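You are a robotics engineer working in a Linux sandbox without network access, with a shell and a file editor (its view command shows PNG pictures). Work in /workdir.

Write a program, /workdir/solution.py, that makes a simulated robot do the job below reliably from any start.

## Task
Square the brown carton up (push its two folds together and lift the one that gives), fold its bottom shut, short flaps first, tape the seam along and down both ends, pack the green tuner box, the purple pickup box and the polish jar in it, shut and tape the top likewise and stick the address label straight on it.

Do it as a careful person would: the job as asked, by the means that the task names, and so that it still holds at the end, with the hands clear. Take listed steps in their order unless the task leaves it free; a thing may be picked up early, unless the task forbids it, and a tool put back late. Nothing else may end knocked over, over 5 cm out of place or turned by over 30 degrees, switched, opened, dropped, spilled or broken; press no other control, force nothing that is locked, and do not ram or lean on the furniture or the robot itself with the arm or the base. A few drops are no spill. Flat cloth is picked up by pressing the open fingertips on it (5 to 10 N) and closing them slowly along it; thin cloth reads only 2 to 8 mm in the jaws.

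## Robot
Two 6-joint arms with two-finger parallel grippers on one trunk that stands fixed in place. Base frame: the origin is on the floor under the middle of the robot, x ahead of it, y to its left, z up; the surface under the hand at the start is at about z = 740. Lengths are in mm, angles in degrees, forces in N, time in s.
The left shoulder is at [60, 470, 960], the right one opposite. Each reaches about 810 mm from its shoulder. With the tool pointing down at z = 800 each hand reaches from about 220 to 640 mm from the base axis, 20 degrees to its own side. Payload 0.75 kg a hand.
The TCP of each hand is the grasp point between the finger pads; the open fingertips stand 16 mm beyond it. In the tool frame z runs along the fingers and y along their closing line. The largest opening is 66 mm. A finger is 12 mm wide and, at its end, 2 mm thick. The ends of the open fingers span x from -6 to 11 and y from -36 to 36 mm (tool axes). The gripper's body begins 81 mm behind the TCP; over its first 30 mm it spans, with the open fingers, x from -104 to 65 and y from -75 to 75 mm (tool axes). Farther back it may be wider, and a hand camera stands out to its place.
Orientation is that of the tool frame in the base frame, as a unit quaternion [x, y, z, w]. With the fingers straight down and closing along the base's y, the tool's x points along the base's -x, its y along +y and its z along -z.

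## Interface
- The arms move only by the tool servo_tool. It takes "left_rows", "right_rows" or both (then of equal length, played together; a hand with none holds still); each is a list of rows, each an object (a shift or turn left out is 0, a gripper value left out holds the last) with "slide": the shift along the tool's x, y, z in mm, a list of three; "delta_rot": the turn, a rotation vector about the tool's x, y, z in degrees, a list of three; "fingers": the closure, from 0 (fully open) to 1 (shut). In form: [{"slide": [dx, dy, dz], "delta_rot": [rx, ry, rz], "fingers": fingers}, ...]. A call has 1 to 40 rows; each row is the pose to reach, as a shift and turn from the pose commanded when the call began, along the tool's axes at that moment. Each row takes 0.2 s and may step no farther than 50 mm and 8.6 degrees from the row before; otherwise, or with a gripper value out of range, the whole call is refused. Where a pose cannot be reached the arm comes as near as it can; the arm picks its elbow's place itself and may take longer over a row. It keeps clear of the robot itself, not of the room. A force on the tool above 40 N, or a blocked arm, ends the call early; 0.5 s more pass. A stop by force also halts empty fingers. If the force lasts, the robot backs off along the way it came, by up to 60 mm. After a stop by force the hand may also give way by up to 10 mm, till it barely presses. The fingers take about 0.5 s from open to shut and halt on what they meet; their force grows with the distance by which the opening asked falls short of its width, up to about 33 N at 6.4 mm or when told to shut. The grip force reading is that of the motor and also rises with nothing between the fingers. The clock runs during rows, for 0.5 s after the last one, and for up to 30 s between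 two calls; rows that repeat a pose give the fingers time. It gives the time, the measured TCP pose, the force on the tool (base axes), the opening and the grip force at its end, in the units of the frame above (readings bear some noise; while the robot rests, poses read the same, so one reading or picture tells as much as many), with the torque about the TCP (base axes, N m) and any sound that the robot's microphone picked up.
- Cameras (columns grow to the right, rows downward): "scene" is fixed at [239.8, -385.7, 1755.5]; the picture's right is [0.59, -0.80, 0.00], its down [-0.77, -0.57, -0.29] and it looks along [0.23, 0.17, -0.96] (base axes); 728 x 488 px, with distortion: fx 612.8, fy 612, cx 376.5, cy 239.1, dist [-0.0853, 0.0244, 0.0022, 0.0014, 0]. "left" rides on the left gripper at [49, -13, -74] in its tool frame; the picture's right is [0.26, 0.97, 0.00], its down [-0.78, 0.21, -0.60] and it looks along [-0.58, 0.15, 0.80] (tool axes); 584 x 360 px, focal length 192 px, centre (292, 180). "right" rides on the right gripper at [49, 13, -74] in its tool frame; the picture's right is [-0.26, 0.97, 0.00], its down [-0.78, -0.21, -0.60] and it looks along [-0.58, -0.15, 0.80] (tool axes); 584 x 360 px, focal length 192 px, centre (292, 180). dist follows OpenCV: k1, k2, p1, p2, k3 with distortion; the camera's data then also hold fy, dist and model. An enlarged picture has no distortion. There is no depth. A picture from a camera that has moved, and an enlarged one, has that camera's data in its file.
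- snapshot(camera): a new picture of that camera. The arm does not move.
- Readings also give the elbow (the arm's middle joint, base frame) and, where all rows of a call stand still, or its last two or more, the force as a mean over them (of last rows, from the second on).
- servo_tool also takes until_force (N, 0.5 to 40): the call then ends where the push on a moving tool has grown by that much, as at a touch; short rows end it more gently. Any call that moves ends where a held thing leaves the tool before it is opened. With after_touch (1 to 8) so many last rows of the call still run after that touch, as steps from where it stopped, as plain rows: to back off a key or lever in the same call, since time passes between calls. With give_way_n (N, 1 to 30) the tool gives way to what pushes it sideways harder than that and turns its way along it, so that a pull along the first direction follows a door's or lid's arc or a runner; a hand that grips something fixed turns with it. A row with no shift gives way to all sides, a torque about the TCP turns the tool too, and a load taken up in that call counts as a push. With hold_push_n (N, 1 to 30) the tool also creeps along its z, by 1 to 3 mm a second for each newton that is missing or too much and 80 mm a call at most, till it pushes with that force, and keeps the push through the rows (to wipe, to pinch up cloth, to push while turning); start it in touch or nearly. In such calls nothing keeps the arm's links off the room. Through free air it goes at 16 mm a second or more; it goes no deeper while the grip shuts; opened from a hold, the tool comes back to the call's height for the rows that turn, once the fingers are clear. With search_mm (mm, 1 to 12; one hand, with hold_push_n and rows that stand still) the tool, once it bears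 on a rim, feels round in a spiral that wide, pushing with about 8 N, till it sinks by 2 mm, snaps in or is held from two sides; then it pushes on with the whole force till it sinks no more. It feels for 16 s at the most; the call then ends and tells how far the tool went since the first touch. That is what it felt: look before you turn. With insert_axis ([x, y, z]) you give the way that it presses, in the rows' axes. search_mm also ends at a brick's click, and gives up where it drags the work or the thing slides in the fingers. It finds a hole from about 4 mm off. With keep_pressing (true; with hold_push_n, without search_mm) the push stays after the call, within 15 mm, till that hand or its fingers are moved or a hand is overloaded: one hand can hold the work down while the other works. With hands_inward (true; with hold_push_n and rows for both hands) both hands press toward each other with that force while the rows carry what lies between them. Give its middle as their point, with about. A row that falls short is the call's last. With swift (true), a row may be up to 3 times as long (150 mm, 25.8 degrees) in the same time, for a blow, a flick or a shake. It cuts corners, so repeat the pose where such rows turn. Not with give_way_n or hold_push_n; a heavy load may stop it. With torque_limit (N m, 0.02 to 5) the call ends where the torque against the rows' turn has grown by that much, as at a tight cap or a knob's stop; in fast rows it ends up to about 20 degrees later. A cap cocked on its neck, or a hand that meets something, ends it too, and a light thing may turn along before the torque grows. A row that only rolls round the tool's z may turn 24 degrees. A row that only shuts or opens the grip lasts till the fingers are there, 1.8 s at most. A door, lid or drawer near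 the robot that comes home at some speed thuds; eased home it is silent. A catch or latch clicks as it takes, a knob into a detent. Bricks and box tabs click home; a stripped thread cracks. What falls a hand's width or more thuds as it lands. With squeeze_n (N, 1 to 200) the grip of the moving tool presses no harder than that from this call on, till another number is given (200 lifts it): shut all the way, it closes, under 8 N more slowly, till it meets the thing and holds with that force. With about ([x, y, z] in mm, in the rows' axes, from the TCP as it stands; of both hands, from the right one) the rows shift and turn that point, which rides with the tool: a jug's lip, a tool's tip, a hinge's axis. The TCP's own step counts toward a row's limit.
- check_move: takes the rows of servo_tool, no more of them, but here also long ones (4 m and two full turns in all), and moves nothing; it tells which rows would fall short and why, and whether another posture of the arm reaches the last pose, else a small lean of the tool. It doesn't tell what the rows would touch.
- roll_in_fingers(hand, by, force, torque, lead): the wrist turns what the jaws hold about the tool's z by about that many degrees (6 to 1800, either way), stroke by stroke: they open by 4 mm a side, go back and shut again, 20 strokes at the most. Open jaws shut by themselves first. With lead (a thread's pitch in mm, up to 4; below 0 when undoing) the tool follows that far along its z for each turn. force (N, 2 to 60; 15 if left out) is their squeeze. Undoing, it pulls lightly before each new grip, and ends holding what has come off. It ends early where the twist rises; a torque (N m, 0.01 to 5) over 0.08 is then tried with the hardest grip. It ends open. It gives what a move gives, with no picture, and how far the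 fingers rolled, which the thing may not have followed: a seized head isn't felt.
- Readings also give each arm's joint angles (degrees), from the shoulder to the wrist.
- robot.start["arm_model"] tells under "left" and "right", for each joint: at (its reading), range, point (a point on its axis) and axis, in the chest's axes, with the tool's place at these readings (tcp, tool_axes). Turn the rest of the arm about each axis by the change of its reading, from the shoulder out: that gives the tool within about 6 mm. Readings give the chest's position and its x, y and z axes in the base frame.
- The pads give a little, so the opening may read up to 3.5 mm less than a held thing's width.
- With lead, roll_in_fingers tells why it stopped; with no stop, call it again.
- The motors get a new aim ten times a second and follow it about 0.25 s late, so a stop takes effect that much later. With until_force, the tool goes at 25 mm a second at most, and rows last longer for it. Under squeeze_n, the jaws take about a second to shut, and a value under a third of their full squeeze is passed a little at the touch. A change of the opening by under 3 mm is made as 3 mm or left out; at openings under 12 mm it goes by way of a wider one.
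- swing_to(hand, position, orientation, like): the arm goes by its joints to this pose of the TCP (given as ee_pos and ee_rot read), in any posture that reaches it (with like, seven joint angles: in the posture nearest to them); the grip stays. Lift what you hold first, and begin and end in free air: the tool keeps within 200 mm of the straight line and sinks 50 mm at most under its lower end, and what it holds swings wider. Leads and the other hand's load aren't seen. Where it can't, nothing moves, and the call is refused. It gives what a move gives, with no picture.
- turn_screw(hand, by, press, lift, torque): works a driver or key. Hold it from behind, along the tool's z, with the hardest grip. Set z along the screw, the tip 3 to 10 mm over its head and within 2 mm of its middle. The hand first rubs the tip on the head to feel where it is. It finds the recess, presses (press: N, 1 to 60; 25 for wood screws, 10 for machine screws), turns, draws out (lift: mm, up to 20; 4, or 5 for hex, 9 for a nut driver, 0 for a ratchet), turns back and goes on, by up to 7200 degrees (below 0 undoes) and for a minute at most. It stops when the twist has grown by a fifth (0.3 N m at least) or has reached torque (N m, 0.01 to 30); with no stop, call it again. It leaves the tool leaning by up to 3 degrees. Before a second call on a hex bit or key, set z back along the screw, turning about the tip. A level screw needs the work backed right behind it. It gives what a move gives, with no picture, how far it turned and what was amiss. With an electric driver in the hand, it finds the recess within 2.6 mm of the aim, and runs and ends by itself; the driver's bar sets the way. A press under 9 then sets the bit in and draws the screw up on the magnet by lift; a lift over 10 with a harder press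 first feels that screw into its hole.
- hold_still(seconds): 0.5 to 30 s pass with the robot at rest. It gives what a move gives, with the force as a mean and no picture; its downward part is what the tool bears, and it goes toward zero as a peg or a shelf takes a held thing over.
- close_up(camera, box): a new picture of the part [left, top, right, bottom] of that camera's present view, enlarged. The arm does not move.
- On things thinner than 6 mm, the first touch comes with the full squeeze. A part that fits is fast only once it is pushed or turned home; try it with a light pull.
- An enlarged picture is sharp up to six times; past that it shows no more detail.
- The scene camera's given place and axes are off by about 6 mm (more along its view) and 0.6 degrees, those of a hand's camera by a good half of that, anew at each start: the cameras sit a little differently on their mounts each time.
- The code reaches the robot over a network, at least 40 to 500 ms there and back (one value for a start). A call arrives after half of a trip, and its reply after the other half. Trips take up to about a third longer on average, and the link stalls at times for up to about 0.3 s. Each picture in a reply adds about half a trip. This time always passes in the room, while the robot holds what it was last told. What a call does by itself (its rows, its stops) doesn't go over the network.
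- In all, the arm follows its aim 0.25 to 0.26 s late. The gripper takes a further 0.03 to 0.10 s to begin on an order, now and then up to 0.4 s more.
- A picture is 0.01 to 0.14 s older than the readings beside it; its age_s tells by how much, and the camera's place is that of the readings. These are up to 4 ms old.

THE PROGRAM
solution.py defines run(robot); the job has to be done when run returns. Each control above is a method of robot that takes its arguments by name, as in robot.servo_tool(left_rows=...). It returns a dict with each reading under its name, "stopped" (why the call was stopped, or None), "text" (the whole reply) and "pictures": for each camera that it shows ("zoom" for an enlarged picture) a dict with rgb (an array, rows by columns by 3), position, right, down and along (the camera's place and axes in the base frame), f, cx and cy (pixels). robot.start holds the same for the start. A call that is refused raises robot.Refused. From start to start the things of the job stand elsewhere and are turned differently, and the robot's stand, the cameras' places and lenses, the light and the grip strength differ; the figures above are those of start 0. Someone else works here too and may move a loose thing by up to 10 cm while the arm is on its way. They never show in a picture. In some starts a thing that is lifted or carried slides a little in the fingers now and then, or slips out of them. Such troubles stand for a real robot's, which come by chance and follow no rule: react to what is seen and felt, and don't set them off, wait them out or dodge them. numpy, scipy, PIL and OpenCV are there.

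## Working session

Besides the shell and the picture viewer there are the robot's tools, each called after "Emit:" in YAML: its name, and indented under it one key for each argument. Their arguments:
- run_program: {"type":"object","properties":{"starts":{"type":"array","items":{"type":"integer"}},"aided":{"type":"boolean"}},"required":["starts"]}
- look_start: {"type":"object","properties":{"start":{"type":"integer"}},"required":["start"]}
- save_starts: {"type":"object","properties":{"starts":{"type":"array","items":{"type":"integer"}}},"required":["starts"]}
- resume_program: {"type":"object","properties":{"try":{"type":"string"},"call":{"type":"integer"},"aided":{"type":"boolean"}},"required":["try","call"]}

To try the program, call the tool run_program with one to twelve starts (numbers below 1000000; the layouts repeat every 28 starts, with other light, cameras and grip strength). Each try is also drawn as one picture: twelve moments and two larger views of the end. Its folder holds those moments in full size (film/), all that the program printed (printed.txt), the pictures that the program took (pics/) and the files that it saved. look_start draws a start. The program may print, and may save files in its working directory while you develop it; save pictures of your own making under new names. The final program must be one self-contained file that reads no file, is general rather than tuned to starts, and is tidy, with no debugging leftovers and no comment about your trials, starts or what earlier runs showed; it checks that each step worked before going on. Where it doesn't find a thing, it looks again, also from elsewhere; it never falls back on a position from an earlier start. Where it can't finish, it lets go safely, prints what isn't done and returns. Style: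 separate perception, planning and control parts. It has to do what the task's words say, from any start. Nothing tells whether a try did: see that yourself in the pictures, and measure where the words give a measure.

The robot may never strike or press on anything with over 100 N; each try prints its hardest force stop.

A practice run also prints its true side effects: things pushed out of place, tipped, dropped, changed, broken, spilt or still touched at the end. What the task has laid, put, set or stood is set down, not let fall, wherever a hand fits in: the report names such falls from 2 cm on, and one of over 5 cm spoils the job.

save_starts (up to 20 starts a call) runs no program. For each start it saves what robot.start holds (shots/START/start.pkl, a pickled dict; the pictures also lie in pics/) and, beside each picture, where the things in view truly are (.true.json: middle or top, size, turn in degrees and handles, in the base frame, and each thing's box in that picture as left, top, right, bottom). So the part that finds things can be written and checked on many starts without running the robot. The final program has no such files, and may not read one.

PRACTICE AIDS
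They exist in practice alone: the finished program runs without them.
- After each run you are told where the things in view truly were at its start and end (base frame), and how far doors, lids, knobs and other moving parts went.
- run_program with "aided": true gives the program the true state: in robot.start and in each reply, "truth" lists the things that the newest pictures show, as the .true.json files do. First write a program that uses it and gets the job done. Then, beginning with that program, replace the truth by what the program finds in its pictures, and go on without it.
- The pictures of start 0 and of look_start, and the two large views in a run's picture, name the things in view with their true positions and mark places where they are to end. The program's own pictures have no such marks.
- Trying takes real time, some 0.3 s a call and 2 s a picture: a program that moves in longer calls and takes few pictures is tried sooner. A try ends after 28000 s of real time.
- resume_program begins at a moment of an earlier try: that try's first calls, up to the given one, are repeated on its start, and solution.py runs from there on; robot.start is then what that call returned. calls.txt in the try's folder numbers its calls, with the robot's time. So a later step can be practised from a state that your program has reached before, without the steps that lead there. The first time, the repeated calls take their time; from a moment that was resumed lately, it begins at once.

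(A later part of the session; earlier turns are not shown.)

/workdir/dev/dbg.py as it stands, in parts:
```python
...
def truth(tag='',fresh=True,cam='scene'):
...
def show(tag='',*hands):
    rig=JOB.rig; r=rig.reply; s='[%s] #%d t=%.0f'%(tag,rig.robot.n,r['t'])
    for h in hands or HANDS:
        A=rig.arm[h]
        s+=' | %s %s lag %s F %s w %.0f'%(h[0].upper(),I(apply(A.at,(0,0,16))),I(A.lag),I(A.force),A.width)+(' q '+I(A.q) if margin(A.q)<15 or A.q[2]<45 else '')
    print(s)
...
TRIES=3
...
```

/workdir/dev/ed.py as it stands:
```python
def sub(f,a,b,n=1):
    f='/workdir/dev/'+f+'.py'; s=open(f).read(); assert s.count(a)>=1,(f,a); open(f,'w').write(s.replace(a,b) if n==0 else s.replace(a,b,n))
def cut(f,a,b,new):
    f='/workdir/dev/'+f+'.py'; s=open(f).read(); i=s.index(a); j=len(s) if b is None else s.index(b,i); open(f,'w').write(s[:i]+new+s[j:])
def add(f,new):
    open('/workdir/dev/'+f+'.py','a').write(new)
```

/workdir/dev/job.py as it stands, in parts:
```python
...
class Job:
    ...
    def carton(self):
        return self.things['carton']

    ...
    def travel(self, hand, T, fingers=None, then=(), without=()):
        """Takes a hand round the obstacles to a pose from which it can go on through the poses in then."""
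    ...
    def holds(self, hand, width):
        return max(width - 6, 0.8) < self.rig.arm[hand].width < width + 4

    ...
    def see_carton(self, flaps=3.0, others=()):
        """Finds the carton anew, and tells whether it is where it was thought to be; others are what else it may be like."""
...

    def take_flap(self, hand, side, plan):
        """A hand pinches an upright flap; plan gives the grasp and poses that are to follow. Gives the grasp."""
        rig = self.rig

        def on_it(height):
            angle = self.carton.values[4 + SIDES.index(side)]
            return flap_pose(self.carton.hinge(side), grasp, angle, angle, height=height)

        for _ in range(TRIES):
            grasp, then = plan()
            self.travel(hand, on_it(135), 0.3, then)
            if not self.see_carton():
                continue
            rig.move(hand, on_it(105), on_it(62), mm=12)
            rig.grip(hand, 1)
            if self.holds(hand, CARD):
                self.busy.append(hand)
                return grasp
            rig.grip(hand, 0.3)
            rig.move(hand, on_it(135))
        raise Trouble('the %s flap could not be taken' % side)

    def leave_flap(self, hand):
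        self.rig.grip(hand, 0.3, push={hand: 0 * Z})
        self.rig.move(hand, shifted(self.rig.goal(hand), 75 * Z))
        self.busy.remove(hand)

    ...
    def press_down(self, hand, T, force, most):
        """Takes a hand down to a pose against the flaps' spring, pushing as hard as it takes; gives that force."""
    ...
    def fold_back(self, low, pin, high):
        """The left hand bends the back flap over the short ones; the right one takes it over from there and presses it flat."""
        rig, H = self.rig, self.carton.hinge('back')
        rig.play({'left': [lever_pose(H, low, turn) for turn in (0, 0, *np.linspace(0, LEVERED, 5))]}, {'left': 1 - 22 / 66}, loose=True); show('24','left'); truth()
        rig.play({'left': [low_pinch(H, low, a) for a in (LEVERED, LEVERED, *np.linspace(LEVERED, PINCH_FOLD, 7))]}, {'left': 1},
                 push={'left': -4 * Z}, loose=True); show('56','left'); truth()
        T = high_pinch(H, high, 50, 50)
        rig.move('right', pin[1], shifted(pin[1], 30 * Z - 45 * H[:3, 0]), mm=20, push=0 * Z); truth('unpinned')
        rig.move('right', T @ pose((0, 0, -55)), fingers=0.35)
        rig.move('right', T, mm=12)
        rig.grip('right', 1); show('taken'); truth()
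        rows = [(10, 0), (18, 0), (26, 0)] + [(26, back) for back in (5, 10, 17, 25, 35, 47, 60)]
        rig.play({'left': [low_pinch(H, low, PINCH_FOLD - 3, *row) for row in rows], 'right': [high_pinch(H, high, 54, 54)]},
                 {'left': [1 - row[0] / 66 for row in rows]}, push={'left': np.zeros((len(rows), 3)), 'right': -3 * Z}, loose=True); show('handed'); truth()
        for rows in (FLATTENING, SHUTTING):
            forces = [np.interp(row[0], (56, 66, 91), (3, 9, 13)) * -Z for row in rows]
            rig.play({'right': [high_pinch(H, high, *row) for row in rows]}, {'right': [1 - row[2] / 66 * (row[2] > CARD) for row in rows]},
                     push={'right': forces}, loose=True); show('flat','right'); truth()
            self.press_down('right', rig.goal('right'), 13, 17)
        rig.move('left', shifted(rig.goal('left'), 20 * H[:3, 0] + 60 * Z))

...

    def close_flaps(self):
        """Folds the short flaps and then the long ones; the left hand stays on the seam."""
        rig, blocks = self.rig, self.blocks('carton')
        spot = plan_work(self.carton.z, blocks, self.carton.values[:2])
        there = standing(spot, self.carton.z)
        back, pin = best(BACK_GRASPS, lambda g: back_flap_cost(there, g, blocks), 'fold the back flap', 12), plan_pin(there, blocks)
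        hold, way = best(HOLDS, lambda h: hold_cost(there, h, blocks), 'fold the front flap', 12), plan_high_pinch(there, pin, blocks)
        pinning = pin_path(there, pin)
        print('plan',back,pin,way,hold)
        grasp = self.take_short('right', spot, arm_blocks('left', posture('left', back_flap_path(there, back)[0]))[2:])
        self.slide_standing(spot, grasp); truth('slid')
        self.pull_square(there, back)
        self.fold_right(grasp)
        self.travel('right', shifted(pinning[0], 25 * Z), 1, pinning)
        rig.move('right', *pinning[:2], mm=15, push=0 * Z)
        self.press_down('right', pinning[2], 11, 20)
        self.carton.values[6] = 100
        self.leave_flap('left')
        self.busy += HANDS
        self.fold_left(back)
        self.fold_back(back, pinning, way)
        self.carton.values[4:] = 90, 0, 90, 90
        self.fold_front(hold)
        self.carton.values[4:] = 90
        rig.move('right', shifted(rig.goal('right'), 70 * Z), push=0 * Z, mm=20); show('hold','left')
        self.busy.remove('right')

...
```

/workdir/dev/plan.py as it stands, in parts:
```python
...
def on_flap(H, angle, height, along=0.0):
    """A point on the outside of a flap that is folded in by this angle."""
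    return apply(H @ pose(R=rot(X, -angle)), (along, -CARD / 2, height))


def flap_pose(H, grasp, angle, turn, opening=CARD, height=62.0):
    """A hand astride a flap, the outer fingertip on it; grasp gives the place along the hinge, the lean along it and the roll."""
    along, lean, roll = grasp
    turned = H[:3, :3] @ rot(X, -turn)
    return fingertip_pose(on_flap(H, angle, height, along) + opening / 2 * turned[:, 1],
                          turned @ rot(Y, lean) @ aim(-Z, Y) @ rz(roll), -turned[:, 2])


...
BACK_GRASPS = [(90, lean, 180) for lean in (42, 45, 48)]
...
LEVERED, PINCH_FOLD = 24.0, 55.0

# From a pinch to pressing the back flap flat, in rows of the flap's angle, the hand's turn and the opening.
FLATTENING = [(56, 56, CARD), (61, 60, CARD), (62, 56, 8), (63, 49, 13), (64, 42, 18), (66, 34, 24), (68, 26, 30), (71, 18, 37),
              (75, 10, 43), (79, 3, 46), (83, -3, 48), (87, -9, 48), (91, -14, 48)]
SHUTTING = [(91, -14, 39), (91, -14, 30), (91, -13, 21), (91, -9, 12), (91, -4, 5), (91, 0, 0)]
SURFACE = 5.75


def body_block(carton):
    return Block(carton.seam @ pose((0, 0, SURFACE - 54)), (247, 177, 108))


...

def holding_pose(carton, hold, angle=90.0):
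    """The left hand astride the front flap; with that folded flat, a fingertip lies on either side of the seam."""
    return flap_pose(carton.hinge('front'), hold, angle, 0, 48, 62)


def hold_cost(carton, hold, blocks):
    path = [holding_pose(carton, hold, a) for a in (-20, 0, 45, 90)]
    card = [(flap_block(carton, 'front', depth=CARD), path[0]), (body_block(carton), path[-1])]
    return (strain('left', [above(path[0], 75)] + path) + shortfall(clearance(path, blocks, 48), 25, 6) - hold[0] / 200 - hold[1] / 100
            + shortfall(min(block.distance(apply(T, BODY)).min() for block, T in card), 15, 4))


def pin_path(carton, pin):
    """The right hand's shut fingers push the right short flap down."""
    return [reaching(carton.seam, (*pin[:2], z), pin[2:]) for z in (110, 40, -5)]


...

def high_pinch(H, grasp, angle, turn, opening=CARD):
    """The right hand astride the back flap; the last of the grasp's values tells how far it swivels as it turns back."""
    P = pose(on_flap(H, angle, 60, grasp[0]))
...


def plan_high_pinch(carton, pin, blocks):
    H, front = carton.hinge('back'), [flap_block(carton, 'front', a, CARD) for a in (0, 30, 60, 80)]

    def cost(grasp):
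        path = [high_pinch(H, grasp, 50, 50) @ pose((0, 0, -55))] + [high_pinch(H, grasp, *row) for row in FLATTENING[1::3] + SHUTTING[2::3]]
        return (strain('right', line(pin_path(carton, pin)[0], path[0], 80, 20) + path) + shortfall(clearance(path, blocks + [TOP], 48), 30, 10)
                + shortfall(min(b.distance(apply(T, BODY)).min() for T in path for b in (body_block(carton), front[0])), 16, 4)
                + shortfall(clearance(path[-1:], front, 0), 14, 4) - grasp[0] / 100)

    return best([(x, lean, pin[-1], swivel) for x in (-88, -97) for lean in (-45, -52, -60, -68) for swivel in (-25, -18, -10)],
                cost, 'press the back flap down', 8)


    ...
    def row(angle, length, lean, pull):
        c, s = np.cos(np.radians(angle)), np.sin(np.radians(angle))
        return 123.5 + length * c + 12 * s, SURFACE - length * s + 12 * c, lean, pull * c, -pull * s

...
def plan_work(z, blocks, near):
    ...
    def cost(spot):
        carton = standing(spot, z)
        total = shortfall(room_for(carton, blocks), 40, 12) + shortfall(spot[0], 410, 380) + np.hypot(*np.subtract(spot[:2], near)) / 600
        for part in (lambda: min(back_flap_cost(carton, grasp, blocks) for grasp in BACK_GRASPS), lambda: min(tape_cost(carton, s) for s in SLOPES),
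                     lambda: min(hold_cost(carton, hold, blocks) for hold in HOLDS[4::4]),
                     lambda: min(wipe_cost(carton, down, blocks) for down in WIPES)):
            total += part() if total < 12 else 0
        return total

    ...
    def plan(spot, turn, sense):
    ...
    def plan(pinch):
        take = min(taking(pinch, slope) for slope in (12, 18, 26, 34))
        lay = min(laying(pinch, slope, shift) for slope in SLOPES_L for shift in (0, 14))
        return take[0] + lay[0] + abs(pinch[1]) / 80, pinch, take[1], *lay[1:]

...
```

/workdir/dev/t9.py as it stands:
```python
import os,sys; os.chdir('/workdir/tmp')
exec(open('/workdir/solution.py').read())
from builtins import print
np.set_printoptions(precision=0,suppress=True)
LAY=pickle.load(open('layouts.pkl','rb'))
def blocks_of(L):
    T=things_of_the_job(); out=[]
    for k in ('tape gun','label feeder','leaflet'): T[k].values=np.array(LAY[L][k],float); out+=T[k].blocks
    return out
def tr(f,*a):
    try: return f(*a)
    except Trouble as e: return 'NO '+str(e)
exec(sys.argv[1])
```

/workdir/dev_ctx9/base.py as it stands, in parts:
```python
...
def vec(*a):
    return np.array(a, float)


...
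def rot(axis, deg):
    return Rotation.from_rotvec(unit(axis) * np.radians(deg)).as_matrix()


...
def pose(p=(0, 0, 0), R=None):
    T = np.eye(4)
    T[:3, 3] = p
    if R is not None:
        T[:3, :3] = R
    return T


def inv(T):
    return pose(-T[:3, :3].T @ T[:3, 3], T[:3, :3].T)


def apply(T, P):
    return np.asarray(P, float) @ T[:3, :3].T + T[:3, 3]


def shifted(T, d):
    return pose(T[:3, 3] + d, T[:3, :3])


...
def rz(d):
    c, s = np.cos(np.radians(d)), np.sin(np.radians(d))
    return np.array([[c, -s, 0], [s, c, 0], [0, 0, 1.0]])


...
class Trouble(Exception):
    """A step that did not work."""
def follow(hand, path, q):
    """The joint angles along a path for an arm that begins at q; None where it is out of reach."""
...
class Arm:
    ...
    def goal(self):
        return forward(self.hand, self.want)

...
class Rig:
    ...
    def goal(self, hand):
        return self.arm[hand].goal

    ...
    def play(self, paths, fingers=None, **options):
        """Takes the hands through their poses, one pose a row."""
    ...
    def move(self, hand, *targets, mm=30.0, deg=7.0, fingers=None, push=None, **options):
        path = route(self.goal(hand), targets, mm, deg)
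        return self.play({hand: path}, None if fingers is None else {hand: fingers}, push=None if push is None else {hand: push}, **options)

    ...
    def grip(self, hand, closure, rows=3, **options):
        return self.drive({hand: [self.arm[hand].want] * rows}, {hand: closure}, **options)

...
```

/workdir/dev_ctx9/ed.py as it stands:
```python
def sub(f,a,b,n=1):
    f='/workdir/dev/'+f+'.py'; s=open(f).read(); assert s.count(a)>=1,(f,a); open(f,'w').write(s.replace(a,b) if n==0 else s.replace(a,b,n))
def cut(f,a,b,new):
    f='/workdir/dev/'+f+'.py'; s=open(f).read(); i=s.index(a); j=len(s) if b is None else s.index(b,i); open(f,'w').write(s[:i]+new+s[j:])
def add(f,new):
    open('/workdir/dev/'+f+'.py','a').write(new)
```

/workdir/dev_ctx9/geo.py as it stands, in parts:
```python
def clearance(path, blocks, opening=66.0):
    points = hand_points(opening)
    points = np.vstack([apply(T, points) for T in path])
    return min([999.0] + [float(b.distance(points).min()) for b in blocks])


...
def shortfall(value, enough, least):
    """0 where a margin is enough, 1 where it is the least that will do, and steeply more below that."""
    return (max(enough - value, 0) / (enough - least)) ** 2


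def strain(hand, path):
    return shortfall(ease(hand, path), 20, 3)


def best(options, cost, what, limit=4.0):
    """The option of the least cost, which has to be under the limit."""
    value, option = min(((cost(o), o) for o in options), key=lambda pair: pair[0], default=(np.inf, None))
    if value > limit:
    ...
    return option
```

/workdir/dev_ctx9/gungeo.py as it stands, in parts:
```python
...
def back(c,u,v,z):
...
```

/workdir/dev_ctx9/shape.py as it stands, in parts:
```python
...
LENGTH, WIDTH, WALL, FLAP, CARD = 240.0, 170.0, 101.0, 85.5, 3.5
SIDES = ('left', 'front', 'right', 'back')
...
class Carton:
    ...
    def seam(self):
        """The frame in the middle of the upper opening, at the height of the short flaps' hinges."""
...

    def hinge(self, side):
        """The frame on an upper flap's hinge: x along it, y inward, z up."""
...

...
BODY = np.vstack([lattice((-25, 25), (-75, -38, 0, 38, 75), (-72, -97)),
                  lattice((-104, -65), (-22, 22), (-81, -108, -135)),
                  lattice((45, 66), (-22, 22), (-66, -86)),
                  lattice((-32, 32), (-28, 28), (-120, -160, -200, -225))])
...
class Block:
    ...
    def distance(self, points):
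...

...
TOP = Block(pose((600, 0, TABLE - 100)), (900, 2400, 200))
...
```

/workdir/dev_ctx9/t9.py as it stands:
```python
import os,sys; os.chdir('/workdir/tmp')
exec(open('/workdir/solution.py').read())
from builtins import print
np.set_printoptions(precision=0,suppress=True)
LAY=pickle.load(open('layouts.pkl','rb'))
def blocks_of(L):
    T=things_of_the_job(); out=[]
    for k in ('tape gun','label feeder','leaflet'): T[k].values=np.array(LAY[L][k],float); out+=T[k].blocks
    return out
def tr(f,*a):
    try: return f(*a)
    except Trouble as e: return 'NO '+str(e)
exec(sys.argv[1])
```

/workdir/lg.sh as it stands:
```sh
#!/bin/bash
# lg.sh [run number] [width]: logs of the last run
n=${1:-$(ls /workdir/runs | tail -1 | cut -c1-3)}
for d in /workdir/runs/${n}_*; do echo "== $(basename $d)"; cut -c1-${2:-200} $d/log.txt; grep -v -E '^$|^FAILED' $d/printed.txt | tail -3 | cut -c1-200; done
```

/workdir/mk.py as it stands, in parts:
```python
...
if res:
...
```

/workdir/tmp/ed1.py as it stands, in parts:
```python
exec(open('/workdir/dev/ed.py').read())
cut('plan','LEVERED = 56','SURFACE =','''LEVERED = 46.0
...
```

```bash
cd /workdir; ./lg.sh | tail -n +13
```

```text
[pushed] #178 t=316 | L 439,-58,958 lag 3,0,1 F -10,12,3 w 66
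     ~  C 367,-203,877 y-45.0 t90; wall 87; Blrfb 63,102,0,0; Tlrfb -1,0,5,-
[pushed] #182 t=323 | L 440,-32,913 lag 2,-6,12 F 0,-1,9 w 40
     ~  C 367,-202,876 y-46.0 t90; wall 87; Blrfb 126,101,0,0; Tlrfb -1,0,-,0
[press 5] #187 t=326 | L 440,-34,914 lag 1,-4,12 F -1,0,2 w 40
     ~ low C 367,-202,876 y-46.0 t90; wall 87; Blrfb 123,101,0,0; Tlrfb -1,0,-,0
[24] #189 t=328 | L 440,-36,925 lag -4,-7,5 F -4,15,3 w 23
     ~  C 366,-204,876 y-45.0 t90; wall 87; Blrfb 115,101,0,10; Tlrfb -1,0,-,0
[56] #191 t=331 | L 434,-42,935 lag 3,0,-1 F -8,16,7 w 3
     ~  C 365,-206,876 y-44.0 t90; wall 87; Blrfb 100,101,0,51; Tlrfb -1,0,-,0
     ~ unpinned C 365,-207,876 y-44.0 t90; wall 87; Blrfb 98,88,0,52; Tlrfb -1,0,-,0
[taken] #197 t=338 | L 435,-43,936 lag 3,1,-2 F -4,9,6 w 3 | R 528,-191,965 lag 0,0,1 F 27,4,-1 w 3
     ~  C 366,-207,877 y-44.0 t90; wall 87; Blrfb 92,88,0,51; Tlrfb -1,0,-,0
[handed] #199 t=340 | L 385,-35,960 lag -1,0,1 F 6,-13,-3 w 26 | R 525,-191,964 lag 2,-1,0 F 20,4,1 w 3
     ~  C 364,-210,877 y-44.0 t90; wall 88; Blrfb 86,88,0,51; Tlrfb -1,0,-,0
[flat] #201 t=344 | R 500,-213,937 lag 0,0,-2 F -19,-4,14 w 47 q 10,56,46,60,111,80
     ~  C 362,-212,876 y-44.0 t90; wall 88; Blrfb 90,90,0,90; Tlrfb -1,0,-,0
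[press 13] #203 t=345 | R 500,-213,937 lag 0,0,-2 F -15,-3,14 w 47 q 10,56,46,60,111,80
[flat] #204 t=347 | R 518,-200,932 lag 1,0,-3 F 23,5,8 w 0 q 10,57,44,62,107,70
     ~  C 357,-212,876 y-45.0 t90; wall 88; Blrfb 90,90,0,90; Tlrfb -1,0,-,1
[press 13] #206 t=348 | R 518,-200,932 lag 1,0,-3 F 24,5,9 w 0 q 10,57,44,62,106,70
   see #211 0.76 425,-158,44,89,90,0,90,89 err 5,-8,-1,0
[front] #213 t=359 | L 388,-127,977 lag 2,4,-38 F 1,-10,35 w 49
     ~  C 368,-155,876 y-60.0 t90; wall 90; Blrfb 90,90,8,90; Tlrfb -1,0,4,-
   !215 stopped in row 1 (left hand): the force on the tool passed its limit at 44 N (th
[press 19] #215 t=360 | L 385,-128,977 lag 0,0,0 F -2,5,-1 w 48
[hold] #216 t=362 | L 385,-129,978 lag 0,0,-1 F 0,-2,2 w 48
     ~ close_flaps done #217 t=362 cpu 8: C 371,-153,876 y-59.0 t90; wall 88; Blrfb 86,88,6,52; Tlrfb -1,0,4,-
   see #221 0.26 0.69 454,-116,31,89,90,90,90,90 err 4,-8,0,0
plan 60 (55, -68, 5.75) [140, 30, 0]
[gun] #227 t=383 | R 427,-565,858 lag 2,-4,4 F 0,0,-14 w 22
   gun err 2,-16,-1
  gun #230 -112,-1,-23 phi -28 lag -12,3,1 F -1,1,-12 w 22
  gun #231 -33,6,3 phi -12 lag -7,-1,14 F -1,-14,1 w 22
   !233 stopped in row 10 (left hand): the held thing left the tool; the commanded pose 
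[steady] #234 t=410 | L 475,-42,956 lag 9,2,-20 F -14,6,12 w 0
  gun #235 84,-2,-8 phi 0 lag 24,10,21 F -22,8,-8 w 25
     ~  C 406,-68,929 y-82.0 t112; wall 88; Blrfb 106,90,-33,74; Tlrfb 0,0,3,6
   !237 stopped in row 21 (right hand): the arm was blocked; the commanded pose is now t
  gun #237 109,-23,12 phi 45 lag 0,0,0 F 2,-2,2 w 29
   !240 stopped in row 4 (right hand): the arm was blocked; the commanded pose is now th
  gun #240 115,-21,12 phi 40 lag 0,0,0 F -16,12,-5 w 28
   !241 stopped in row 4 (right hand): the arm was blocked; the commanded pose is now th
  gun #241 116,-25,15 phi 33 lag 0,0,0 F -15,12,-3 w 27
  gun #242 174,-9,-39 phi 6 lag -6,2,-19 F 6,-15,7 w 28
     ~  C 366,-51,890 y-91.0 t96; wall 87; Blrfb 139,88,-44,40; Tlrfb -,1,3,14
     ~ tape done #256 t=445 cpu 2: C 357,-15,876 y-113.0 t90; wall 87; Blrfb 85,88,-31,52; Tlrfb 1,-,-,0
   see #268 0.00 0.44 0.16 0.75 441,-59,-24,87,90,90,89,90 err 4,-6,-1,-1
   see #273 0.62 0.62 443,-61,-24,88,90,90,89,90 err 6,-8,-1,0
[wiped] #279 t=490 | L 499,42,928 lag -5,8,-70 F 1,10,38 w 21 | R 437,-103,929 lag -5,7,0 F 8,3,17 w 66
     ~  C 369,-25,876 y-114.0 t90; wall 87; Blrfb 90,90,-31,90; Tlrfb 1,1,-,-
     ~ wipe_tail done #284 t=494 cpu 2: C 356,-18,876 y-115.0 t90; wall 87; Blrfb 86,88,-31,52; Tlrfb 1,-,4,-
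plan (420, -130, 20) {'left': (32, 35, 180), 'right': (20, 20, 0)}
   see #290 0.63 0.63 443,-67,-26,89,90,90,89,90 err 8,-9,-1,2
[held] #293 t=525 | L 498,44,872 lag -1,1,-5 F -3,18,2 w 66 q 27,60,45,-121,-82,78 | R 386,-181,858 lag 0,-1,0 F -15,-18,3 w 66
     ~  C 353,-21,876 y-113.0 t90; wall 87; Blrfb 85,88,-,52; Tlrfb 1,1,-,0
[turning] #295 t=530 | L 420,-6,956 lag 0,0,-3 F 10,5,-6 w 66 | R 419,-253,944 lag 1,-1,-1 F -9,-10,4 w 66
     ~  C 320,-124,916 y-87.0 t89; wall 87; Blrfb 85,88,-31,51; Tlrfb 1,1,-,0
[turning] #297 t=537 | L 416,-9,944 lag 4,2,-1 F -10,15,2 w 66 | R 419,-255,955 lag 1,1,-2 F 12,-11,-7 w 66
     ~  C 507,-123,981 y-91.0 t90; wall 87; Blrfb 85,88,-31,50; Tlrfb 1,1,-,0
[turning] #299 t=543 | L 374,-12,809 lag 2,3,-3 F -10,21,6 w 66 | R 460,-247,817 lag 2,0,-4 F -8,-14,6 w 66
     ~  C 415,-120,885 y-72.0 t126; wall 87; Blrfb 86,88,-31,53; Tlrfb 1,1,4,-
   see #318 0.17 0.20 0.16 0.20 0.14 0.13 420,-130,20,90,0,0,0,0 err 90,15,1,2
FAILED turn_over #318 Trouble('the carton is not to be seen') see_carton:1719 < see:2304 < turn_over:2112 < run:2274
     ~ end C 415,-119,885 y-71.0 t126; wall 87; Blrfb 86,88,-31,-; Tlrfb 1,1,4,0
[end] #319 t=569 | L 328,47,1086 lag -1,2,1 F -3,7,-3 w 66 | R 331,-233,1118 lag 0,1,4 F 1,-1,-6 w 66
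```

```bash
cd /workdir; cat > tmp/e.py <<'EOF'
exec(open('/workdir/dev/ed.py').read())
sub('plan',"HOLDS = [(-x, -lean, 0) for x in (55, 70, 85) for lean in (45, 52, 60)]","HOLDS = [(-88, -lean, 0, 0) for lean in (48, 54, 60)]")
cut('plan','FLATTENING = ','SURFACE = ','''FLATTENING = [(56, 56, CARD), (61, 60, CARD), (62, 56, 8), (63, 49, 13), (64, 42, 18), (66, 34, 24), (68, 26, 30), (71, 18, 37),
              (75, 10, 43), (79, 3, 46)]
TILTING = [(83, -3, 48), (87, -9, 48), (91, -14, 48)]
SHUTTING = [(91, -14, 39), (91, -14, 30), (91, -13, 21), (91, -9, 12), (91, -4, 5), (91, 0, 0)]
STRADDLING = [(83, 0, 48), (87, 0, 48), (91, 0, 48)]
''')
sub('plan',"From a pinch to pressing the back flap flat","From a pinch to pressing a long flap flat")
cut('plan','def holding_pose(','def pin_path(','''def high_pinch(H, grasp, angle, turn, opening=CARD):
    """A hand astride a long flap; the last of the grasp's values tells how far it swivels as it turns back."""
    P = pose(on_flap(H, angle, 60, grasp[0]))
    return P @ pose(R=rz(grasp[3] * np.clip(1 - turn / 50, 0, 1))) @ inv(P) @ flap_pose(H, grasp[:3], angle, turn, opening, 60)


def front_flap_path(carton, grasp):
    """The outline of the left hand's way as it folds the front flap; it ends with a fingertip on either side of the seam."""
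    return [high_pinch(carton.hinge('front'), grasp, *row) for row in [(0, 0), (30, 30)] + FLATTENING[1::4] + STRADDLING[-1:]]


def front_flap_cost(carton, grasp, blocks):
    path = front_flap_path(carton, grasp)
    return (strain('left', [shifted(path[0], 75 * Z)] + path) + shortfall(clearance(path, blocks + [TOP], 48), 25, 6) - grasp[1] / 100
            + shortfall(min(body_block(carton).distance(apply(T, BODY)).min() for T in path), 15, 4))


''')
cut('plan','def high_pinch(H, grasp, angle, turn, opening=CARD):\n    """The right hand','def plan_high_pinch(','')
sub('plan',"FLATTENING[1::3] + SHUTTING[2::3]]","FLATTENING[1::3] + TILTING[::2] + SHUTTING[2::3]]")
sub('plan',"min(hold_cost(carton, hold, blocks) for hold in HOLDS[4::4])","min(front_flap_cost(carton, grasp, blocks) for grasp in HOLDS)")
cut('job',"        for rows in (FLATTENING, SHUTTING):","    def close_flaps(",'''        for rows in (FLATTENING + TILTING, SHUTTING):
            self.flatten('right', H, high, rows, 13)
        rig.move('left', shifted(rig.goal('left'), 20 * H[:3, 0] + 60 * Z))
        self.busy.remove('left')

    def flatten(self, hand, H, grasp, rows, force):
        """Takes a hand on a long flap through rows of the flap's angle, the hand's turn and the opening, and presses."""
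        self.rig.play({hand: [high_pinch(H, grasp, *row) for row in rows]}, {hand: [1 - row[2] / 66 * (row[2] > CARD) for row in rows]},
                      push={hand: [np.interp(row[0], (0, 56, 66, 91), (0, 3, 9, 13)) * -Z for row in rows]}, loose=True); show('flat',hand); truth()
        self.press_down(hand, self.rig.goal(hand), force, force + 3)

    def fold_front(self, grasp):
        """The left hand folds the front flap, and ends with a fingertip on either long flap."""
        self.take_flap('left', 'front', lambda: (grasp[:3], front_flap_path(self.carton, grasp)))
        self.flatten('left', self.carton.hinge('front'), grasp, [(a, a, CARD) for a in range(0, 56, 6)] + FLATTENING + STRADDLING, 19)

''')
sub('job',"best(HOLDS, lambda h: hold_cost(there, h, blocks)","best(HOLDS, lambda g: front_flap_cost(there, g, blocks)")
EOF
python3 tmp/e.py; ./mk.py close_flaps,tape,wipe_tail,turn_over,move_to_work,pack,close_flaps,tape,wipe_tail,label @56_32:stand_up; python3 dev/t9.py "
b=blocks_of(4)
for z,spot in ((Carton.BOTTOM_UP,(440,-160,44)),(Carton.BOTTOM_UP,(420,-160,37)),(Carton.TOP_UP,(440,-180,51))):
    c=standing(spot,z); print([float(round(front_flap_cost(c,g,b),1)) for g in HOLDS])
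for z in (Carton.BOTTOM_UP,Carton.TOP_UP): plan_work(z,b,(400,-180))
"; cat tmp/log.txt
```

```text
resume /workdir/runs/056_start32 state n 146 first call 1 2.2 s servo_tool
[8.0, 12.8, 1.8]
[4.2, 15.6, 6.4]
[49.9, 11.9, 11.0]
plan work (440, -160, 44) 2.6
plan work (440, -200, 37) 4.3
```

Emit:
resume_program:
  try: "056_start32"
  call: 146
  aided: true

```text
start 32: the program ran to its end; ended at 356 s after 68 calls; force stops 0; side effects: parts carton back bottom is still touched; parts carton front bottom is still touched; pc pickup is still touched; pc tuners is still touched; pc polish is still touched; picture: runs/064_start32/film.png
truly, at the start (base frame, mm): brown carton middle [445.0, -115.0, 742.0], turned -90.0 degrees; green tuner box middle [444.0, 108.0, 757.0], turned 102.0 degrees; brown carton inside top [400.0, -115.0, 828.0], turned -90.0 degrees; purple pickup box middle [332.0, 126.0, 759.0], turned 155.0 degrees; polish jar middle [353.0, 249.0, 761.0], turned -56.0 degrees; address label middle [516.0, 125.0, 815.0], turned -90.0 degrees; brown carton front bottom flap middle [351.0, -115.0, 742.0], turned to 0.0 degrees (shut 90.0, open 0.0); brown carton left bottom flap middle [355.0, -80.0, 749.0], turned to 0.0 degrees (shut 90.0, open 0.0); brown carton left wall middle [445.0, -80.0, 749.0], turned to 2.0 degrees (shut 90.0, open 0.0); brown carton back bottom flap middle [351.0, -285.0, 752.0], turned to 0.0 degrees (shut 90.0, open 0.0); brown carton back wall middle [445.0, -285.0, 752.0], turned to 178.0 degrees (shut 90.0, open 0.0); brown carton front top flap middle [539.0, -115.0, 742.0], turned to 0.0 degrees (shut 90.0, open 0.0); brown carton left top flap middle [535.0, -80.0, 749.0], turned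 to 0.0 degrees (shut 90.0, open 0.0); brown carton back top flap middle [539.0, -285.0, 752.0], turned to 0.0 degrees (shut 90.0, open 0.0); label feeder middle [576.0, 125.0, 777.0], turned -90.0 degrees; leaflet middle [784.0, -200.0, 873.0], turned -90.0 degrees
truly, at the end (base frame, mm): brown carton middle [361.0, -211.0, 876.0], turned -44.0 degrees; green tuner box middle [-4.0, 83.0, 850.0], turned -1.0 degrees; brown carton inside top [422.0, -150.0, 921.0], turned -44.0 degrees; purple pickup box middle [3.0, -83.0, 852.0], turned -179.0 degrees; polish jar middle [3.0, 2.0, 854.0], turned -56.0 degrees; address label middle [516.0, 125.0, 815.0], turned -90.0 degrees; brown carton right bottom flap middle [479.0, -205.0, 923.0], turned to 90.0 degrees (shut 90.0, open 0.0); brown carton right wall middle [509.0, -235.0, 876.0], turned to 89.4 degrees (shut 90.0, open 0.0); brown carton front bottom flap middle [361.0, -212.0, 970.0], turned to 0.0 degrees (shut 90.0, open 0.0); brown carton back bottom flap middle [453.0, -120.0, 927.0], turned to 90.3 degrees (shut 90.0, open 0.0); brown carton left bottom flap middle [366.0, -95.0, 923.0], turned to 90.0 degrees (shut 90.0, open 0.0); brown carton back wall middle [484.0, -89.0, 876.0], turned to 90.6 degrees (shut 90.0, open 0.0); brown carton right top flap middle [509.0, -235.0, 786.0], turned to 0.4 degrees (shut 90.0, open 0.0); brown carton left wall middle [335.0, -65.0, 876.0], turned to 89.4 degrees (shut 90.0, open 0.0); brown carton left top flap middle [335.0, -64.0, 786.0], turned to -1.3 degrees (shut 90.0, open 0.0); leaflet middle [784.0, -200.0, 873.0], turned -90.0 degrees
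truly, parts that move: brown carton front bottom flap turns from 90 (shut) to 0 (open) degrees: 0 at the start, -0.2 to 1.2 on the way, 0 at the end; brown carton left bottom flap turns from 90 (shut) to 0 (open) degrees: 0 at the start, -0.2 to 127.2 on the way, 90 at the end; brown carton left wall turns from 90 (shut) to 0 (open) degrees: 2 at the start, 2 to 89.4 on the way, 89.4 at the end; brown carton back bottom flap turns from 90 (shut) to 0 (open) degrees: 0 at the start, -2.1 to 90.3 on the way, 90.3 at the end; brown carton back wall turns from 90 (shut) to 0 (open) degrees: 178 at the start, 90.6 to 178 on the way, 90.6 at the end; brown carton front top flap turns from 90 (shut) to 0 (open) degrees: 0 at the start, 0 to 5.4 on the way, 4.9 at the end; brown carton left top flap turns from 90 (shut) to 0 (open) degrees: 0 at the start, -1.4 to 0 on the way, -1.3 at the end; brown carton back top flap turns from 90 (shut) to 0 (open) degrees: 0 at the start, -0.3 to 2.6 on the way, 2.6 at the end
FAILED close_flaps Trouble('the left hand cannot reach')
```

```bash
cd /workdir; ./lg.sh | tail -n +19
```

```text
[24] #189 t=328 | L 440,-35,925 lag -4,-7,5 F -3,15,3 w 23
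     ~  C 365,-203,876 y-45.0 t90; wall 87; Blrfb 115,101,0,10; Tlrfb -1,0,-,0
[56] #191 t=330 | L 433,-41,935 lag 4,0,-1 F -7,14,6 w 3
     ~  C 364,-205,876 y-44.0 t90; wall 87; Blrfb 94,101,0,51; Tlrfb -1,0,-,0
     ~ unpinned C 364,-206,876 y-44.0 t90; wall 87; Blrfb 94,88,0,52; Tlrfb -1,0,-,0
[taken] #197 t=338 | L 434,-42,936 lag 4,1,-2 F -4,7,6 w 3 | R 528,-189,965 lag 1,0,1 F 25,4,-1 w 3
     ~  C 365,-207,877 y-44.0 t90; wall 87; Blrfb 90,88,0,51; Tlrfb -1,0,-,0
[handed] #199 t=340 | L 384,-33,960 lag -1,-1,1 F 5,-14,-3 w 26 | R 525,-190,964 lag 2,-1,-1 F 24,4,0 w 3
     ~  C 365,-211,877 y-44.0 t90; wall 89; Blrfb 87,87,0,51; Tlrfb -1,0,-,0
[flat] #201 t=344 | R 500,-212,937 lag 0,0,-2 F -20,-3,14 w 47 q 10,56,45,61,112,81
     ~  C 363,-212,876 y-44.0 t90; wall 89; Blrfb 90,90,0,90; Tlrfb -1,0,-,0
[press 13] #203 t=345 | R 500,-212,937 lag -1,0,-2 F -20,-4,14 w 47 q 10,56,45,61,112,81
[flat] #204 t=347 | R 518,-199,932 lag 1,1,-3 F 24,5,9 w 0 q 11,57,44,62,107,70
     ~  C 361,-211,876 y-44.0 t90; wall 89; Blrfb 90,90,0,90; Tlrfb -1,0,-,2
[press 13] #206 t=348 | R 518,-199,932 lag 1,1,-3 F 23,5,9 w 0 q 11,57,44,62,107,70
   see #211 0.73 427,-157,45,89,90,0,90,89 err 4,-9,-1,0
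unreachable left [[  77   34   70  -55   34   67]
 [  77   34   70  -56   33   68]
 [  75   32   73  -54   28   72]
 [  73   30   77  -54   23   76]
 [  71   29   80  -54   17   81]
 [  69   28   83  -55   12   87]
 [  68   27   86  -63    6   99]
 [  66   27   88 -133    2  173]
 [  64   27   90  -21   -6   66]
 [  62   28   92  -29  -12   78]
 [  61   29   94  -31  -18   85]
 [  61   29   94  -31  -20   86]
 [  60   30   95  -31  -24   89]
 [  60   30   95  -31  -21   86]
 [  61   29   94  -29  -16   79]
 [  62   29   93  -24  -11   68]
 [  63   28   92   -5   -6   42]
 [  64   28   91   60   -4  -29]
 [  65   28   90   95   -8  -70]
 [  66   29   88  103  -14  -84]
 [  68   30   87  105  -18  -92]
 [  68   30   87  104  -20  -93]
 [  68   30   87  103  -20  -92]
 [  68   31   87  101  -20  -90]]
FAILED close_flaps #213 Trouble('the left hand cannot reach') play:265 < flatten:1960 < fold_front:1967 < close_flaps:1991 < run:2273
     ~ end C 361,-211,876 y-44.0 t90; wall 89; Blrfb 90,90,0,90; Tlrfb -1,0,-,-
[end] #214 t=356 | L 305,-158,1000 lag 1,0,-1 F 0,1,4 w 2 | R 518,-200,932 lag 1,1,-3 F 13,3,8 w 0 q 10,57,44,62,106,70
```

```bash
cd /workdir; cat > tmp/e.py <<'EOF'
exec(open('/workdir/dev/ed.py').read())
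sub('plan',"HOLDS = [(-88, -lean, 0, 0) for lean in (48, 54, 60)]","HOLDS = [(-x, -lean, 0, 0) for x, lean in ((98, 32), (96, 37), (94, 42), (84, 66), (84, 71))]")
sub('plan',"[(0, 0), (30, 30)] + FLATTENING[1::4] + STRADDLING[-1:]]","[(a, a) for a in range(0, 60, 12)] + FLATTENING[1::2] + STRADDLING[-1:]]")
EOF
python3 tmp/e.py; ./mk.py close_flaps,tape,wipe_tail,turn_over,move_to_work,pack,close_flaps,tape,wipe_tail,label @56_32:stand_up; python3 dev/t9.py "
b=blocks_of(4)
for z,spot in ((Carton.BOTTOM_UP,(440,-160,44)),(Carton.BOTTOM_UP,(420,-160,37)),(Carton.TOP_UP,(440,-180,51)),(Carton.TOP_UP,(440,-200,37))):
    c=standing(spot,z); print([float(round(front_flap_cost(c,g,b),1)) for g in HOLDS])
    for g in HOLDS:
        P=front_flap_path(c,g); qs=follow('left',P,posture('left',P[0])) if ease('left',P)>-99 else None
        if qs is not None: print('   ',g,'ease %.0f body %.0f'%(ease('left',P),min(body_block(c).distance(apply(T,BODY)).min() for T in P)),qs.min(0),qs.max(0),np.abs(qs[:,4]).min().round())
t=time.process_time()
for z in (Carton.BOTTOM_UP,Carton.TOP_UP): plan_work(z,b,(400,-180))
print(time.process_time()-t)
"; cat tmp/log.txt
```

```text
resume /workdir/runs/056_start32 state n 146 first call 1 2.2 s servo_tool
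[49.6, 49.7, 49.9, 26.3, 43.8]
    (-96, -37, 0, 0) ease 14 body 8 [ 51.  34.  32. -17.  35. -28.] [73. 48. 77. 81. 67. 29.] 35.0
    (-94, -42, 0, 0) ease 23 body 8 [ 52.  32.  44. -22.  27. -36.] [73. 43. 81. 89. 56. 33.] 27.0
    (-84, -66, 0, 0) ease -66 body 26 [ 60.  30.  72. -94. -25. -65.] [ 76.  35.  93.  77.  29. 125.] 9.0
    (-84, -71, 0, 0) ease -92 body 32 [  63.   30.   76. -117.  -28.  -47.] [ 76.  34.  95.  57.  28. 148.] 17.0
[49.6, 1.6, 0.9, 20.0, 49.7]
    (-98, -32, 0, 0) ease 21 body 9 [ 49.  35.  39. -11.  47. -24.] [72. 43. 71. 73. 67. 21.] 47.0
    (-96, -37, 0, 0) ease 32 body 8 [ 50.  32.  50. -14.  39. -30.] [73. 38. 76. 79. 57. 23.] 39.0
    (-94, -42, 0, 0) ease 26 body 8 [ 51.  30.  58. -18.  30. -36.] [73. 35. 81. 86. 48. 27.] 30.0
    (-84, -66, 0, 0) ease -55 body 26 [  58.   26.   82. -135.  -29.  -46.] [ 75.  31.  96.  53.  20. 162.] 5.0
[49.6, 49.7, 49.9, 49.7, 49.7]
    (-94, -42, 0, 0) ease 1 body 8 [ 57.  42.  25. -34.  13. -58.] [ 76.  61.  81. 114.  61.  51.] 13.0
[49.6, 49.7, 1.0, 30.2, 46.4]
    (-98, -32, 0, 0) ease -4 body 9 [ 50.  50.  14. -10.  45. -26.] [71. 64. 55. 74. 71. 19.] 45.0
    (-96, -37, 0, 0) ease 16 body 8 [ 51.  47.  37. -14.  35. -33.] [72. 54. 62. 81. 54. 23.] 35.0
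    (-94, -42, 0, 0) ease 19 body 8 [ 52.  44.  47. -18.  26. -41.] [72. 51. 68. 89. 44. 28.] 26.0
    (-84, -66, 0, 0) ease -72 body 26 [  59.   42.   72. -111.  -32.  -35.] [ 74.  48.  83.  41.  19. 130.] 10.0
    (-84, -71, 0, 0) ease -95 body 32 [  61.   43.   75. -132.  -34.  -23.] [ 74.  48.  85.  30.  22. 151.] 18.0
plan work (440, -100, 44) 1.7
plan work (420, -200, 37) 3.0
10.887656747
```

```bash
cd /workdir; cat > tmp/e.py <<'EOF'
exec(open('/workdir/dev/ed.py').read())
sub('plan',"for x, lean in ((98, 32), (96, 37), (94, 42), (84, 66), (84, 71))]","for x, lean in ((99, 34), (97, 38), (95, 42))]\nFROM_ABOVE, FROM_THE_END = vec(0, 0, 73), vec(-50, 0, 12)")
sub('plan',"strain('left', [shifted(path[0], 75 * Z)] + path) + shortfall(clearance(path, blocks + [TOP], 48), 25, 6) - grasp[1] / 100\n            + shortfall(min(body_block(carton).distance(apply(T, BODY)).min() for T in path), 15, 4))",
"strain('left', [shifted(path[0], carton.hinge('front')[:3, :3] @ FROM_THE_END)] + path)\n            + shortfall(clearance(path, blocks + [TOP], 48), 25, 6) - grasp[1] / 100)")
cut('job','    def take_flap(','    def leave_flap(','''    def take_flap(self, hand, side, plan, start=FROM_ABOVE):
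        """A hand comes from start and pinches an upright flap; plan gives the grasp and poses that are to follow. Gives the grasp."""
        rig = self.rig

        def on_it(away):
            H, angle = self.carton.hinge(side), self.carton.values[4 + SIDES.index(side)]
            return shifted(flap_pose(H, grasp, angle, angle), H[:3, :3] @ rot(X, -angle) @ (away * start))

        for _ in range(TRIES):
            grasp, then = plan()
            self.travel(hand, on_it(1), 0.3, then)
            if not self.see_carton():
                continue
            rig.move(hand, on_it(0.7), on_it(0), mm=12)
            rig.grip(hand, 1)
            if self.holds(hand, CARD):
                self.busy.append(hand)
                return grasp
            rig.grip(hand, 0.3)
            rig.move(hand, on_it(1))
        raise Trouble('the %s flap could not be taken' % side)

''')
sub('job',"front_flap_path(self.carton, grasp)))","front_flap_path(self.carton, grasp)), FROM_THE_END)")
EOF
python3 tmp/e.py; ./mk.py close_flaps,tape,wipe_tail,turn_over,move_to_work,pack,close_flaps,tape,wipe_tail,label @56_32:stand_up; python3 dev/t9.py "
b=blocks_of(4)
for z,spot in ((Carton.BOTTOM_UP,(440,-160,44)),(Carton.BOTTOM_UP,(420,-160,37)),(Carton.TOP_UP,(440,-180,51)),(Carton.TOP_UP,(440,-200,37))):
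    c=standing(spot,z); print([float(round(front_flap_cost(c,g,b),1)) for g in HOLDS])
for z in (Carton.BOTTOM_UP,Carton.TOP_UP): plan_work(z,b,(400,-180))
"; cat tmp/log.txt
```

```text
resume /workdir/runs/056_start32 state n 146 first call 1 2.2 s servo_tool
[1.4, 0.4, 0.4]
[0.3, 0.4, 0.4]
[49.3, 49.4, 1.7]
[0.6, 0.4, 0.4]
plan work (440, -160, 44) 1.2
plan work (420, -200, 37) 2.5
```

Emit:
resume_program:
  try: "056_start32"
  call: 146
  aided: true

```text
start 32: the program ran to its end; ended at 544 s after 161 calls; force stops 0; side effects: pc pickup is still touched; pc tuners is still touched; pc polish is still touched; picture: runs/065_start32/film.png
truly, at the start (base frame, mm): brown carton middle [445.0, -115.0, 742.0], turned -90.0 degrees; green tuner box middle [444.0, 108.0, 757.0], turned 102.0 degrees; brown carton inside top [400.0, -115.0, 828.0], turned -90.0 degrees; purple pickup box middle [332.0, 126.0, 759.0], turned 155.0 degrees; polish jar middle [353.0, 249.0, 761.0], turned -56.0 degrees; address label middle [516.0, 125.0, 815.0], turned -90.0 degrees; brown carton front bottom flap middle [351.0, -115.0, 742.0], turned to 0.0 degrees (shut 90.0, open 0.0); brown carton left bottom flap middle [355.0, -80.0, 749.0], turned to 0.0 degrees (shut 90.0, open 0.0); brown carton left wall middle [445.0, -80.0, 749.0], turned to 2.0 degrees (shut 90.0, open 0.0); brown carton back bottom flap middle [351.0, -285.0, 752.0], turned to 0.0 degrees (shut 90.0, open 0.0); brown carton back wall middle [445.0, -285.0, 752.0], turned to 178.0 degrees (shut 90.0, open 0.0); brown carton front top flap middle [539.0, -115.0, 742.0], turned to 0.0 degrees (shut 90.0, open 0.0); brown carton left top flap middle [535.0, -80.0,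 749.0], turned to 0.0 degrees (shut 90.0, open 0.0); brown carton back top flap middle [539.0, -285.0, 752.0], turned to 0.0 degrees (shut 90.0, open 0.0); label feeder middle [576.0, 125.0, 777.0], turned -90.0 degrees; leaflet middle [784.0, -200.0, 873.0], turned -90.0 degrees
truly, at the end (base frame, mm): brown carton middle [489.0, -91.0, 843.0], turned -69.0 degrees; green tuner box middle [-4.0, 83.0, 850.0], turned -1.0 degrees; brown carton inside top [408.0, -122.0, 799.0], turned -69.0 degrees; purple pickup box middle [4.0, -83.0, 852.0], turned -179.0 degrees; polish jar middle [3.0, 1.0, 854.0], turned -56.0 degrees; address label middle [516.0, 125.0, 815.0], turned -90.0 degrees; brown carton left top flap middle [365.0, -8.0, 934.0], turned to -1.1 degrees (shut 90.0, open 0.0); brown carton back top flap middle [328.0, -154.0, 938.0], turned to -0.3 degrees (shut 90.0, open 0.0); brown carton right top flap middle [452.0, -236.0, 934.0], turned to 0.3 degrees (shut 90.0, open 0.0); brown carton left wall middle [364.0, -9.0, 844.0], turned to 89.5 degrees (shut 90.0, open 0.0); brown carton front top flap middle [486.0, -92.0, 937.0], turned to 5.1 degrees (shut 90.0, open 0.0); brown carton back wall middle [327.0, -154.0, 844.0], turned to 90.5 degrees (shut 90.0, open 0.0); brown carton right wall middle [452.0, -236.0, 844.0], turned to 89.5 degrees (shut 90.0, open 0.0); brown carton left bottom flap middle [380.0, -49.0, 795.0], turned to 87.8 degrees (shut 90.0, open 0.0); brown carton right bottom flap middle [436.0, -196.0, 795.0], turned to 87.8 degrees (shut 90.0, open 0.0); brown carton back bottom flap middle [359.0, -142.0, 767.0], turned to 52.8 degrees (shut 90.0, open 0.0)
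truly, parts that move: brown carton front bottom flap turns from 90 (shut) to 0 (open) degrees: 0 at the start, 0 to 90.3 on the way, 53 at the end; brown carton left bottom flap turns from 90 (shut) to 0 (open) degrees: 0 at the start, 0 to 127.1 on the way, 87.8 at the end; brown carton left wall turns from 90 (shut) to 0 (open) degrees: 2 at the start, 2 to 90 on the way, 89.5 at the end; brown carton back bottom flap turns from 90 (shut) to 0 (open) degrees: 0 at the start, -1.9 to 90.3 on the way, 52.8 at the end; brown carton back wall turns from 90 (shut) to 0 (open) degrees: 178 at the start, 90 to 178 on the way, 90.5 at the end; brown carton front top flap turns from 90 (shut) to 0 (open) degrees: 0 at the start, 0 to 7.4 on the way, 5.1 at the end; brown carton left top flap turns from 90 (shut) to 0 (open) degrees: 0 at the start, -1.4 to 0 on the way, -1.1 at the end; brown carton back top flap turns from 90 (shut) to 0 (open) degrees: 0 at the start, -0.8 to 2.4 on the way, -0.3 at the end
FAILED turn_over Trouble('the carton is not to be seen')
```

```bash
cd /workdir; ./lg.sh | (head -3; tail -n +24)
```

```text
== 065_start32
plan work (440, -160, 44) 1.2
plan (90, 45, 180) (-83, 30, -10, 30, 180) (-88, -68, 180, -10) (-97, -38, 0, 0)
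```

```bash
cd /workdir; ./lg.sh | tail -n +32; ls runs/065_start32/pics | tail -62 | grep png | tr '\n' ' '
```

```text
     ~  C 358,-212,876 y-44.0 t90; wall 88; Blrfb 90,90,0,90; Tlrfb -1,0,-,2
[press 13] #206 t=347 | R 519,-200,932 lag 1,1,-3 F 23,5,9 w 0 q 10,57,44,62,107,70
   see #211 0.81 425,-157,45,88,90,1,90,89 err 4,-8,-1,-1
[flat] #214 t=361 | L 355,-94,937 lag 4,-1,-2 F 0,-6,23 w 48
     ~  C 358,-207,876 y-45.0 t90; wall 88; Blrfb 90,90,90,90; Tlrfb -1,-,3,-
[press 19] #216 t=362 | L 355,-93,937 lag 4,-1,-2 F 0,-4,24 w 48
[hold] #217 t=363 | L 355,-93,937 lag 4,-1,-2 F 1,-4,25 w 48
     ~ close_flaps done #218 t=363 cpu 7: C 357,-207,876 y-45.0 t90; wall 88; Blrfb 90,90,90,90; Tlrfb -1,-,3,-
   see #222 0.93 425,-154,45,88,90,89,90,89 err 3,-9,0,0
plan 60 (30, -68, 5.75) [130, 40, 0]
[gun] #228 t=385 | R 426,-567,855 lag 2,-2,7 F -1,2,-14 w 22
   gun err -1,-14,-1
  gun #231 -127,-3,-24 phi -25 lag -4,2,-4 F -5,0,-12 w 22
  gun #232 -32,2,16 phi -13 lag -6,0,1 F -9,-11,5 w 22
[steady] #235 t=407 | L 450,-93,939 lag 2,0,-3 F -3,2,16 w 0
  gun #236 62,-2,19 phi 2 lag 40,-3,-8 F -26,7,-6 w 27
     ~  C 345,-202,876 y-48.0 t90; wall 89; Blrfb 90,-,53,90; Tlrfb -1,0,7,-
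  gun #238 178,2,-46 phi 33 lag -3,-3,-3 F 0,-3,0 w 22
  gun #241 178,2,-51 phi 22 lag -4,-1,3 F 10,-13,-5 w 22
  gun #242 190,-2,-42 phi 9 lag -11,-1,-9 F 12,-12,1 w 22
  gun #243 201,-5,-36 phi 1 lag -17,-2,-20 F 13,-11,6 w 22
     ~  C 346,-203,876 y-48.0 t90; wall 89; Blrfb 90,90,56,90; Tlrfb -1,0,7,-
     ~ tape done #256 t=440 cpu 1: C 347,-203,876 y-48.0 t90; wall 89; Blrfb 87,87,52,52; Tlrfb -1,0,5,-
   see #262 0.66 0.66 409,-145,39,90,90,89,90,90 err 5,-10,-2,0
[wiped] #268 t=470 | L 334,-50,860 lag -2,-1,-3 F -2,2,6 w 20 | R 436,-179,930 lag -2,7,-2 F 2,-3,18 w 66
     ~  C 337,-196,876 y-49.0 t90; wall 89; Blrfb 90,90,90,90; Tlrfb -1,-,-,0
     ~ wipe_tail done #273 t=474 cpu 1: C 335,-194,876 y-50.0 t90; wall 89; Blrfb 87,87,53,52; Tlrfb -1,-,5,0
plan (420, -130, 20) {'left': (20, 35, 180), 'right': (32, 20, 0)}
   see #278 0.61 0.61 411,-150,38,88,90,89,90,90 err 3,-11,0,-2
[held] #281 t=500 | L 335,-53,868 lag 1,1,-1 F -14,18,4 w 66 | R 488,-254,859 lag 2,1,-1 F 20,-9,-5 w 66
     ~  C 340,-195,876 y-51.0 t90; wall 89; Blrfb 87,87,52,52; Tlrfb -1,0,-,0
[turning] #283 t=505 | L 418,-7,955 lag 2,0,-2 F -8,14,3 w 66 | R 419,-254,942 lag 1,0,1 F 10,-11,-9 w 66
     ~  C 329,-122,914 y-88.0 t90; wall 89; Blrfb 87,87,52,51; Tlrfb -1,0,5,-
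[turning] #285 t=512 | L 417,-8,947 lag 3,2,-4 F -11,16,4 w 66 | R 421,-254,951 lag -1,1,2 F 10,-11,-9 w 66
     ~  C 499,-120,982 y-89.0 t89; wall 89; Blrfb 87,87,50,50; Tlrfb -1,0,5,-
[turning] #287 t=518 | L 374,-11,811 lag 2,3,-6 F -9,18,6 w 66 | R 462,-247,816 lag 0,1,-3 F -9,-13,6 w 66
     ~  C 490,-92,843 y-69.0 t90; wall 89; Blrfb 87,87,53,52; Tlrfb -1,0,5,-
   see #306 0.39 0.39 0.39 0.39 0.48 0.48 420,-130,20,90,0,0,0,0 err 14,-8,-1,0
FAILED turn_over #306 Trouble('the carton is not to be seen') see_carton:1721 < see:2304 < turn_over:2112 < run:2274
     ~ end C 489,-91,843 y-69.0 t90; wall 89; Blrfb 87,87,-,52; Tlrfb -1,0,5,0
[end] #307 t=544 | L 328,48,1087 lag 0,0,0 F -4,5,-2 w 66 | R 332,-232,1118 lag -1,-1,4 F 1,0,-5 w 66
268_scene.png 270_scene.png 271_zoom.png 275_scene.png 279_scene.png 280_zoom.png 287_scene.png 291_left.png 292_right.png 293_scene.png 294_left.png 300_scene.png 302_left.png 304_scene.png 307_left.png 308_right.png 309_scene.png 313_scene.png 315_scene.png 317_scene.png 319_scene.png 325_left.png 326_right.png 327_scene.png 330_left.png 331_right.png 332_scene.png 334_left.png 336_right.png 337_scene.png 338_scene.png 
```

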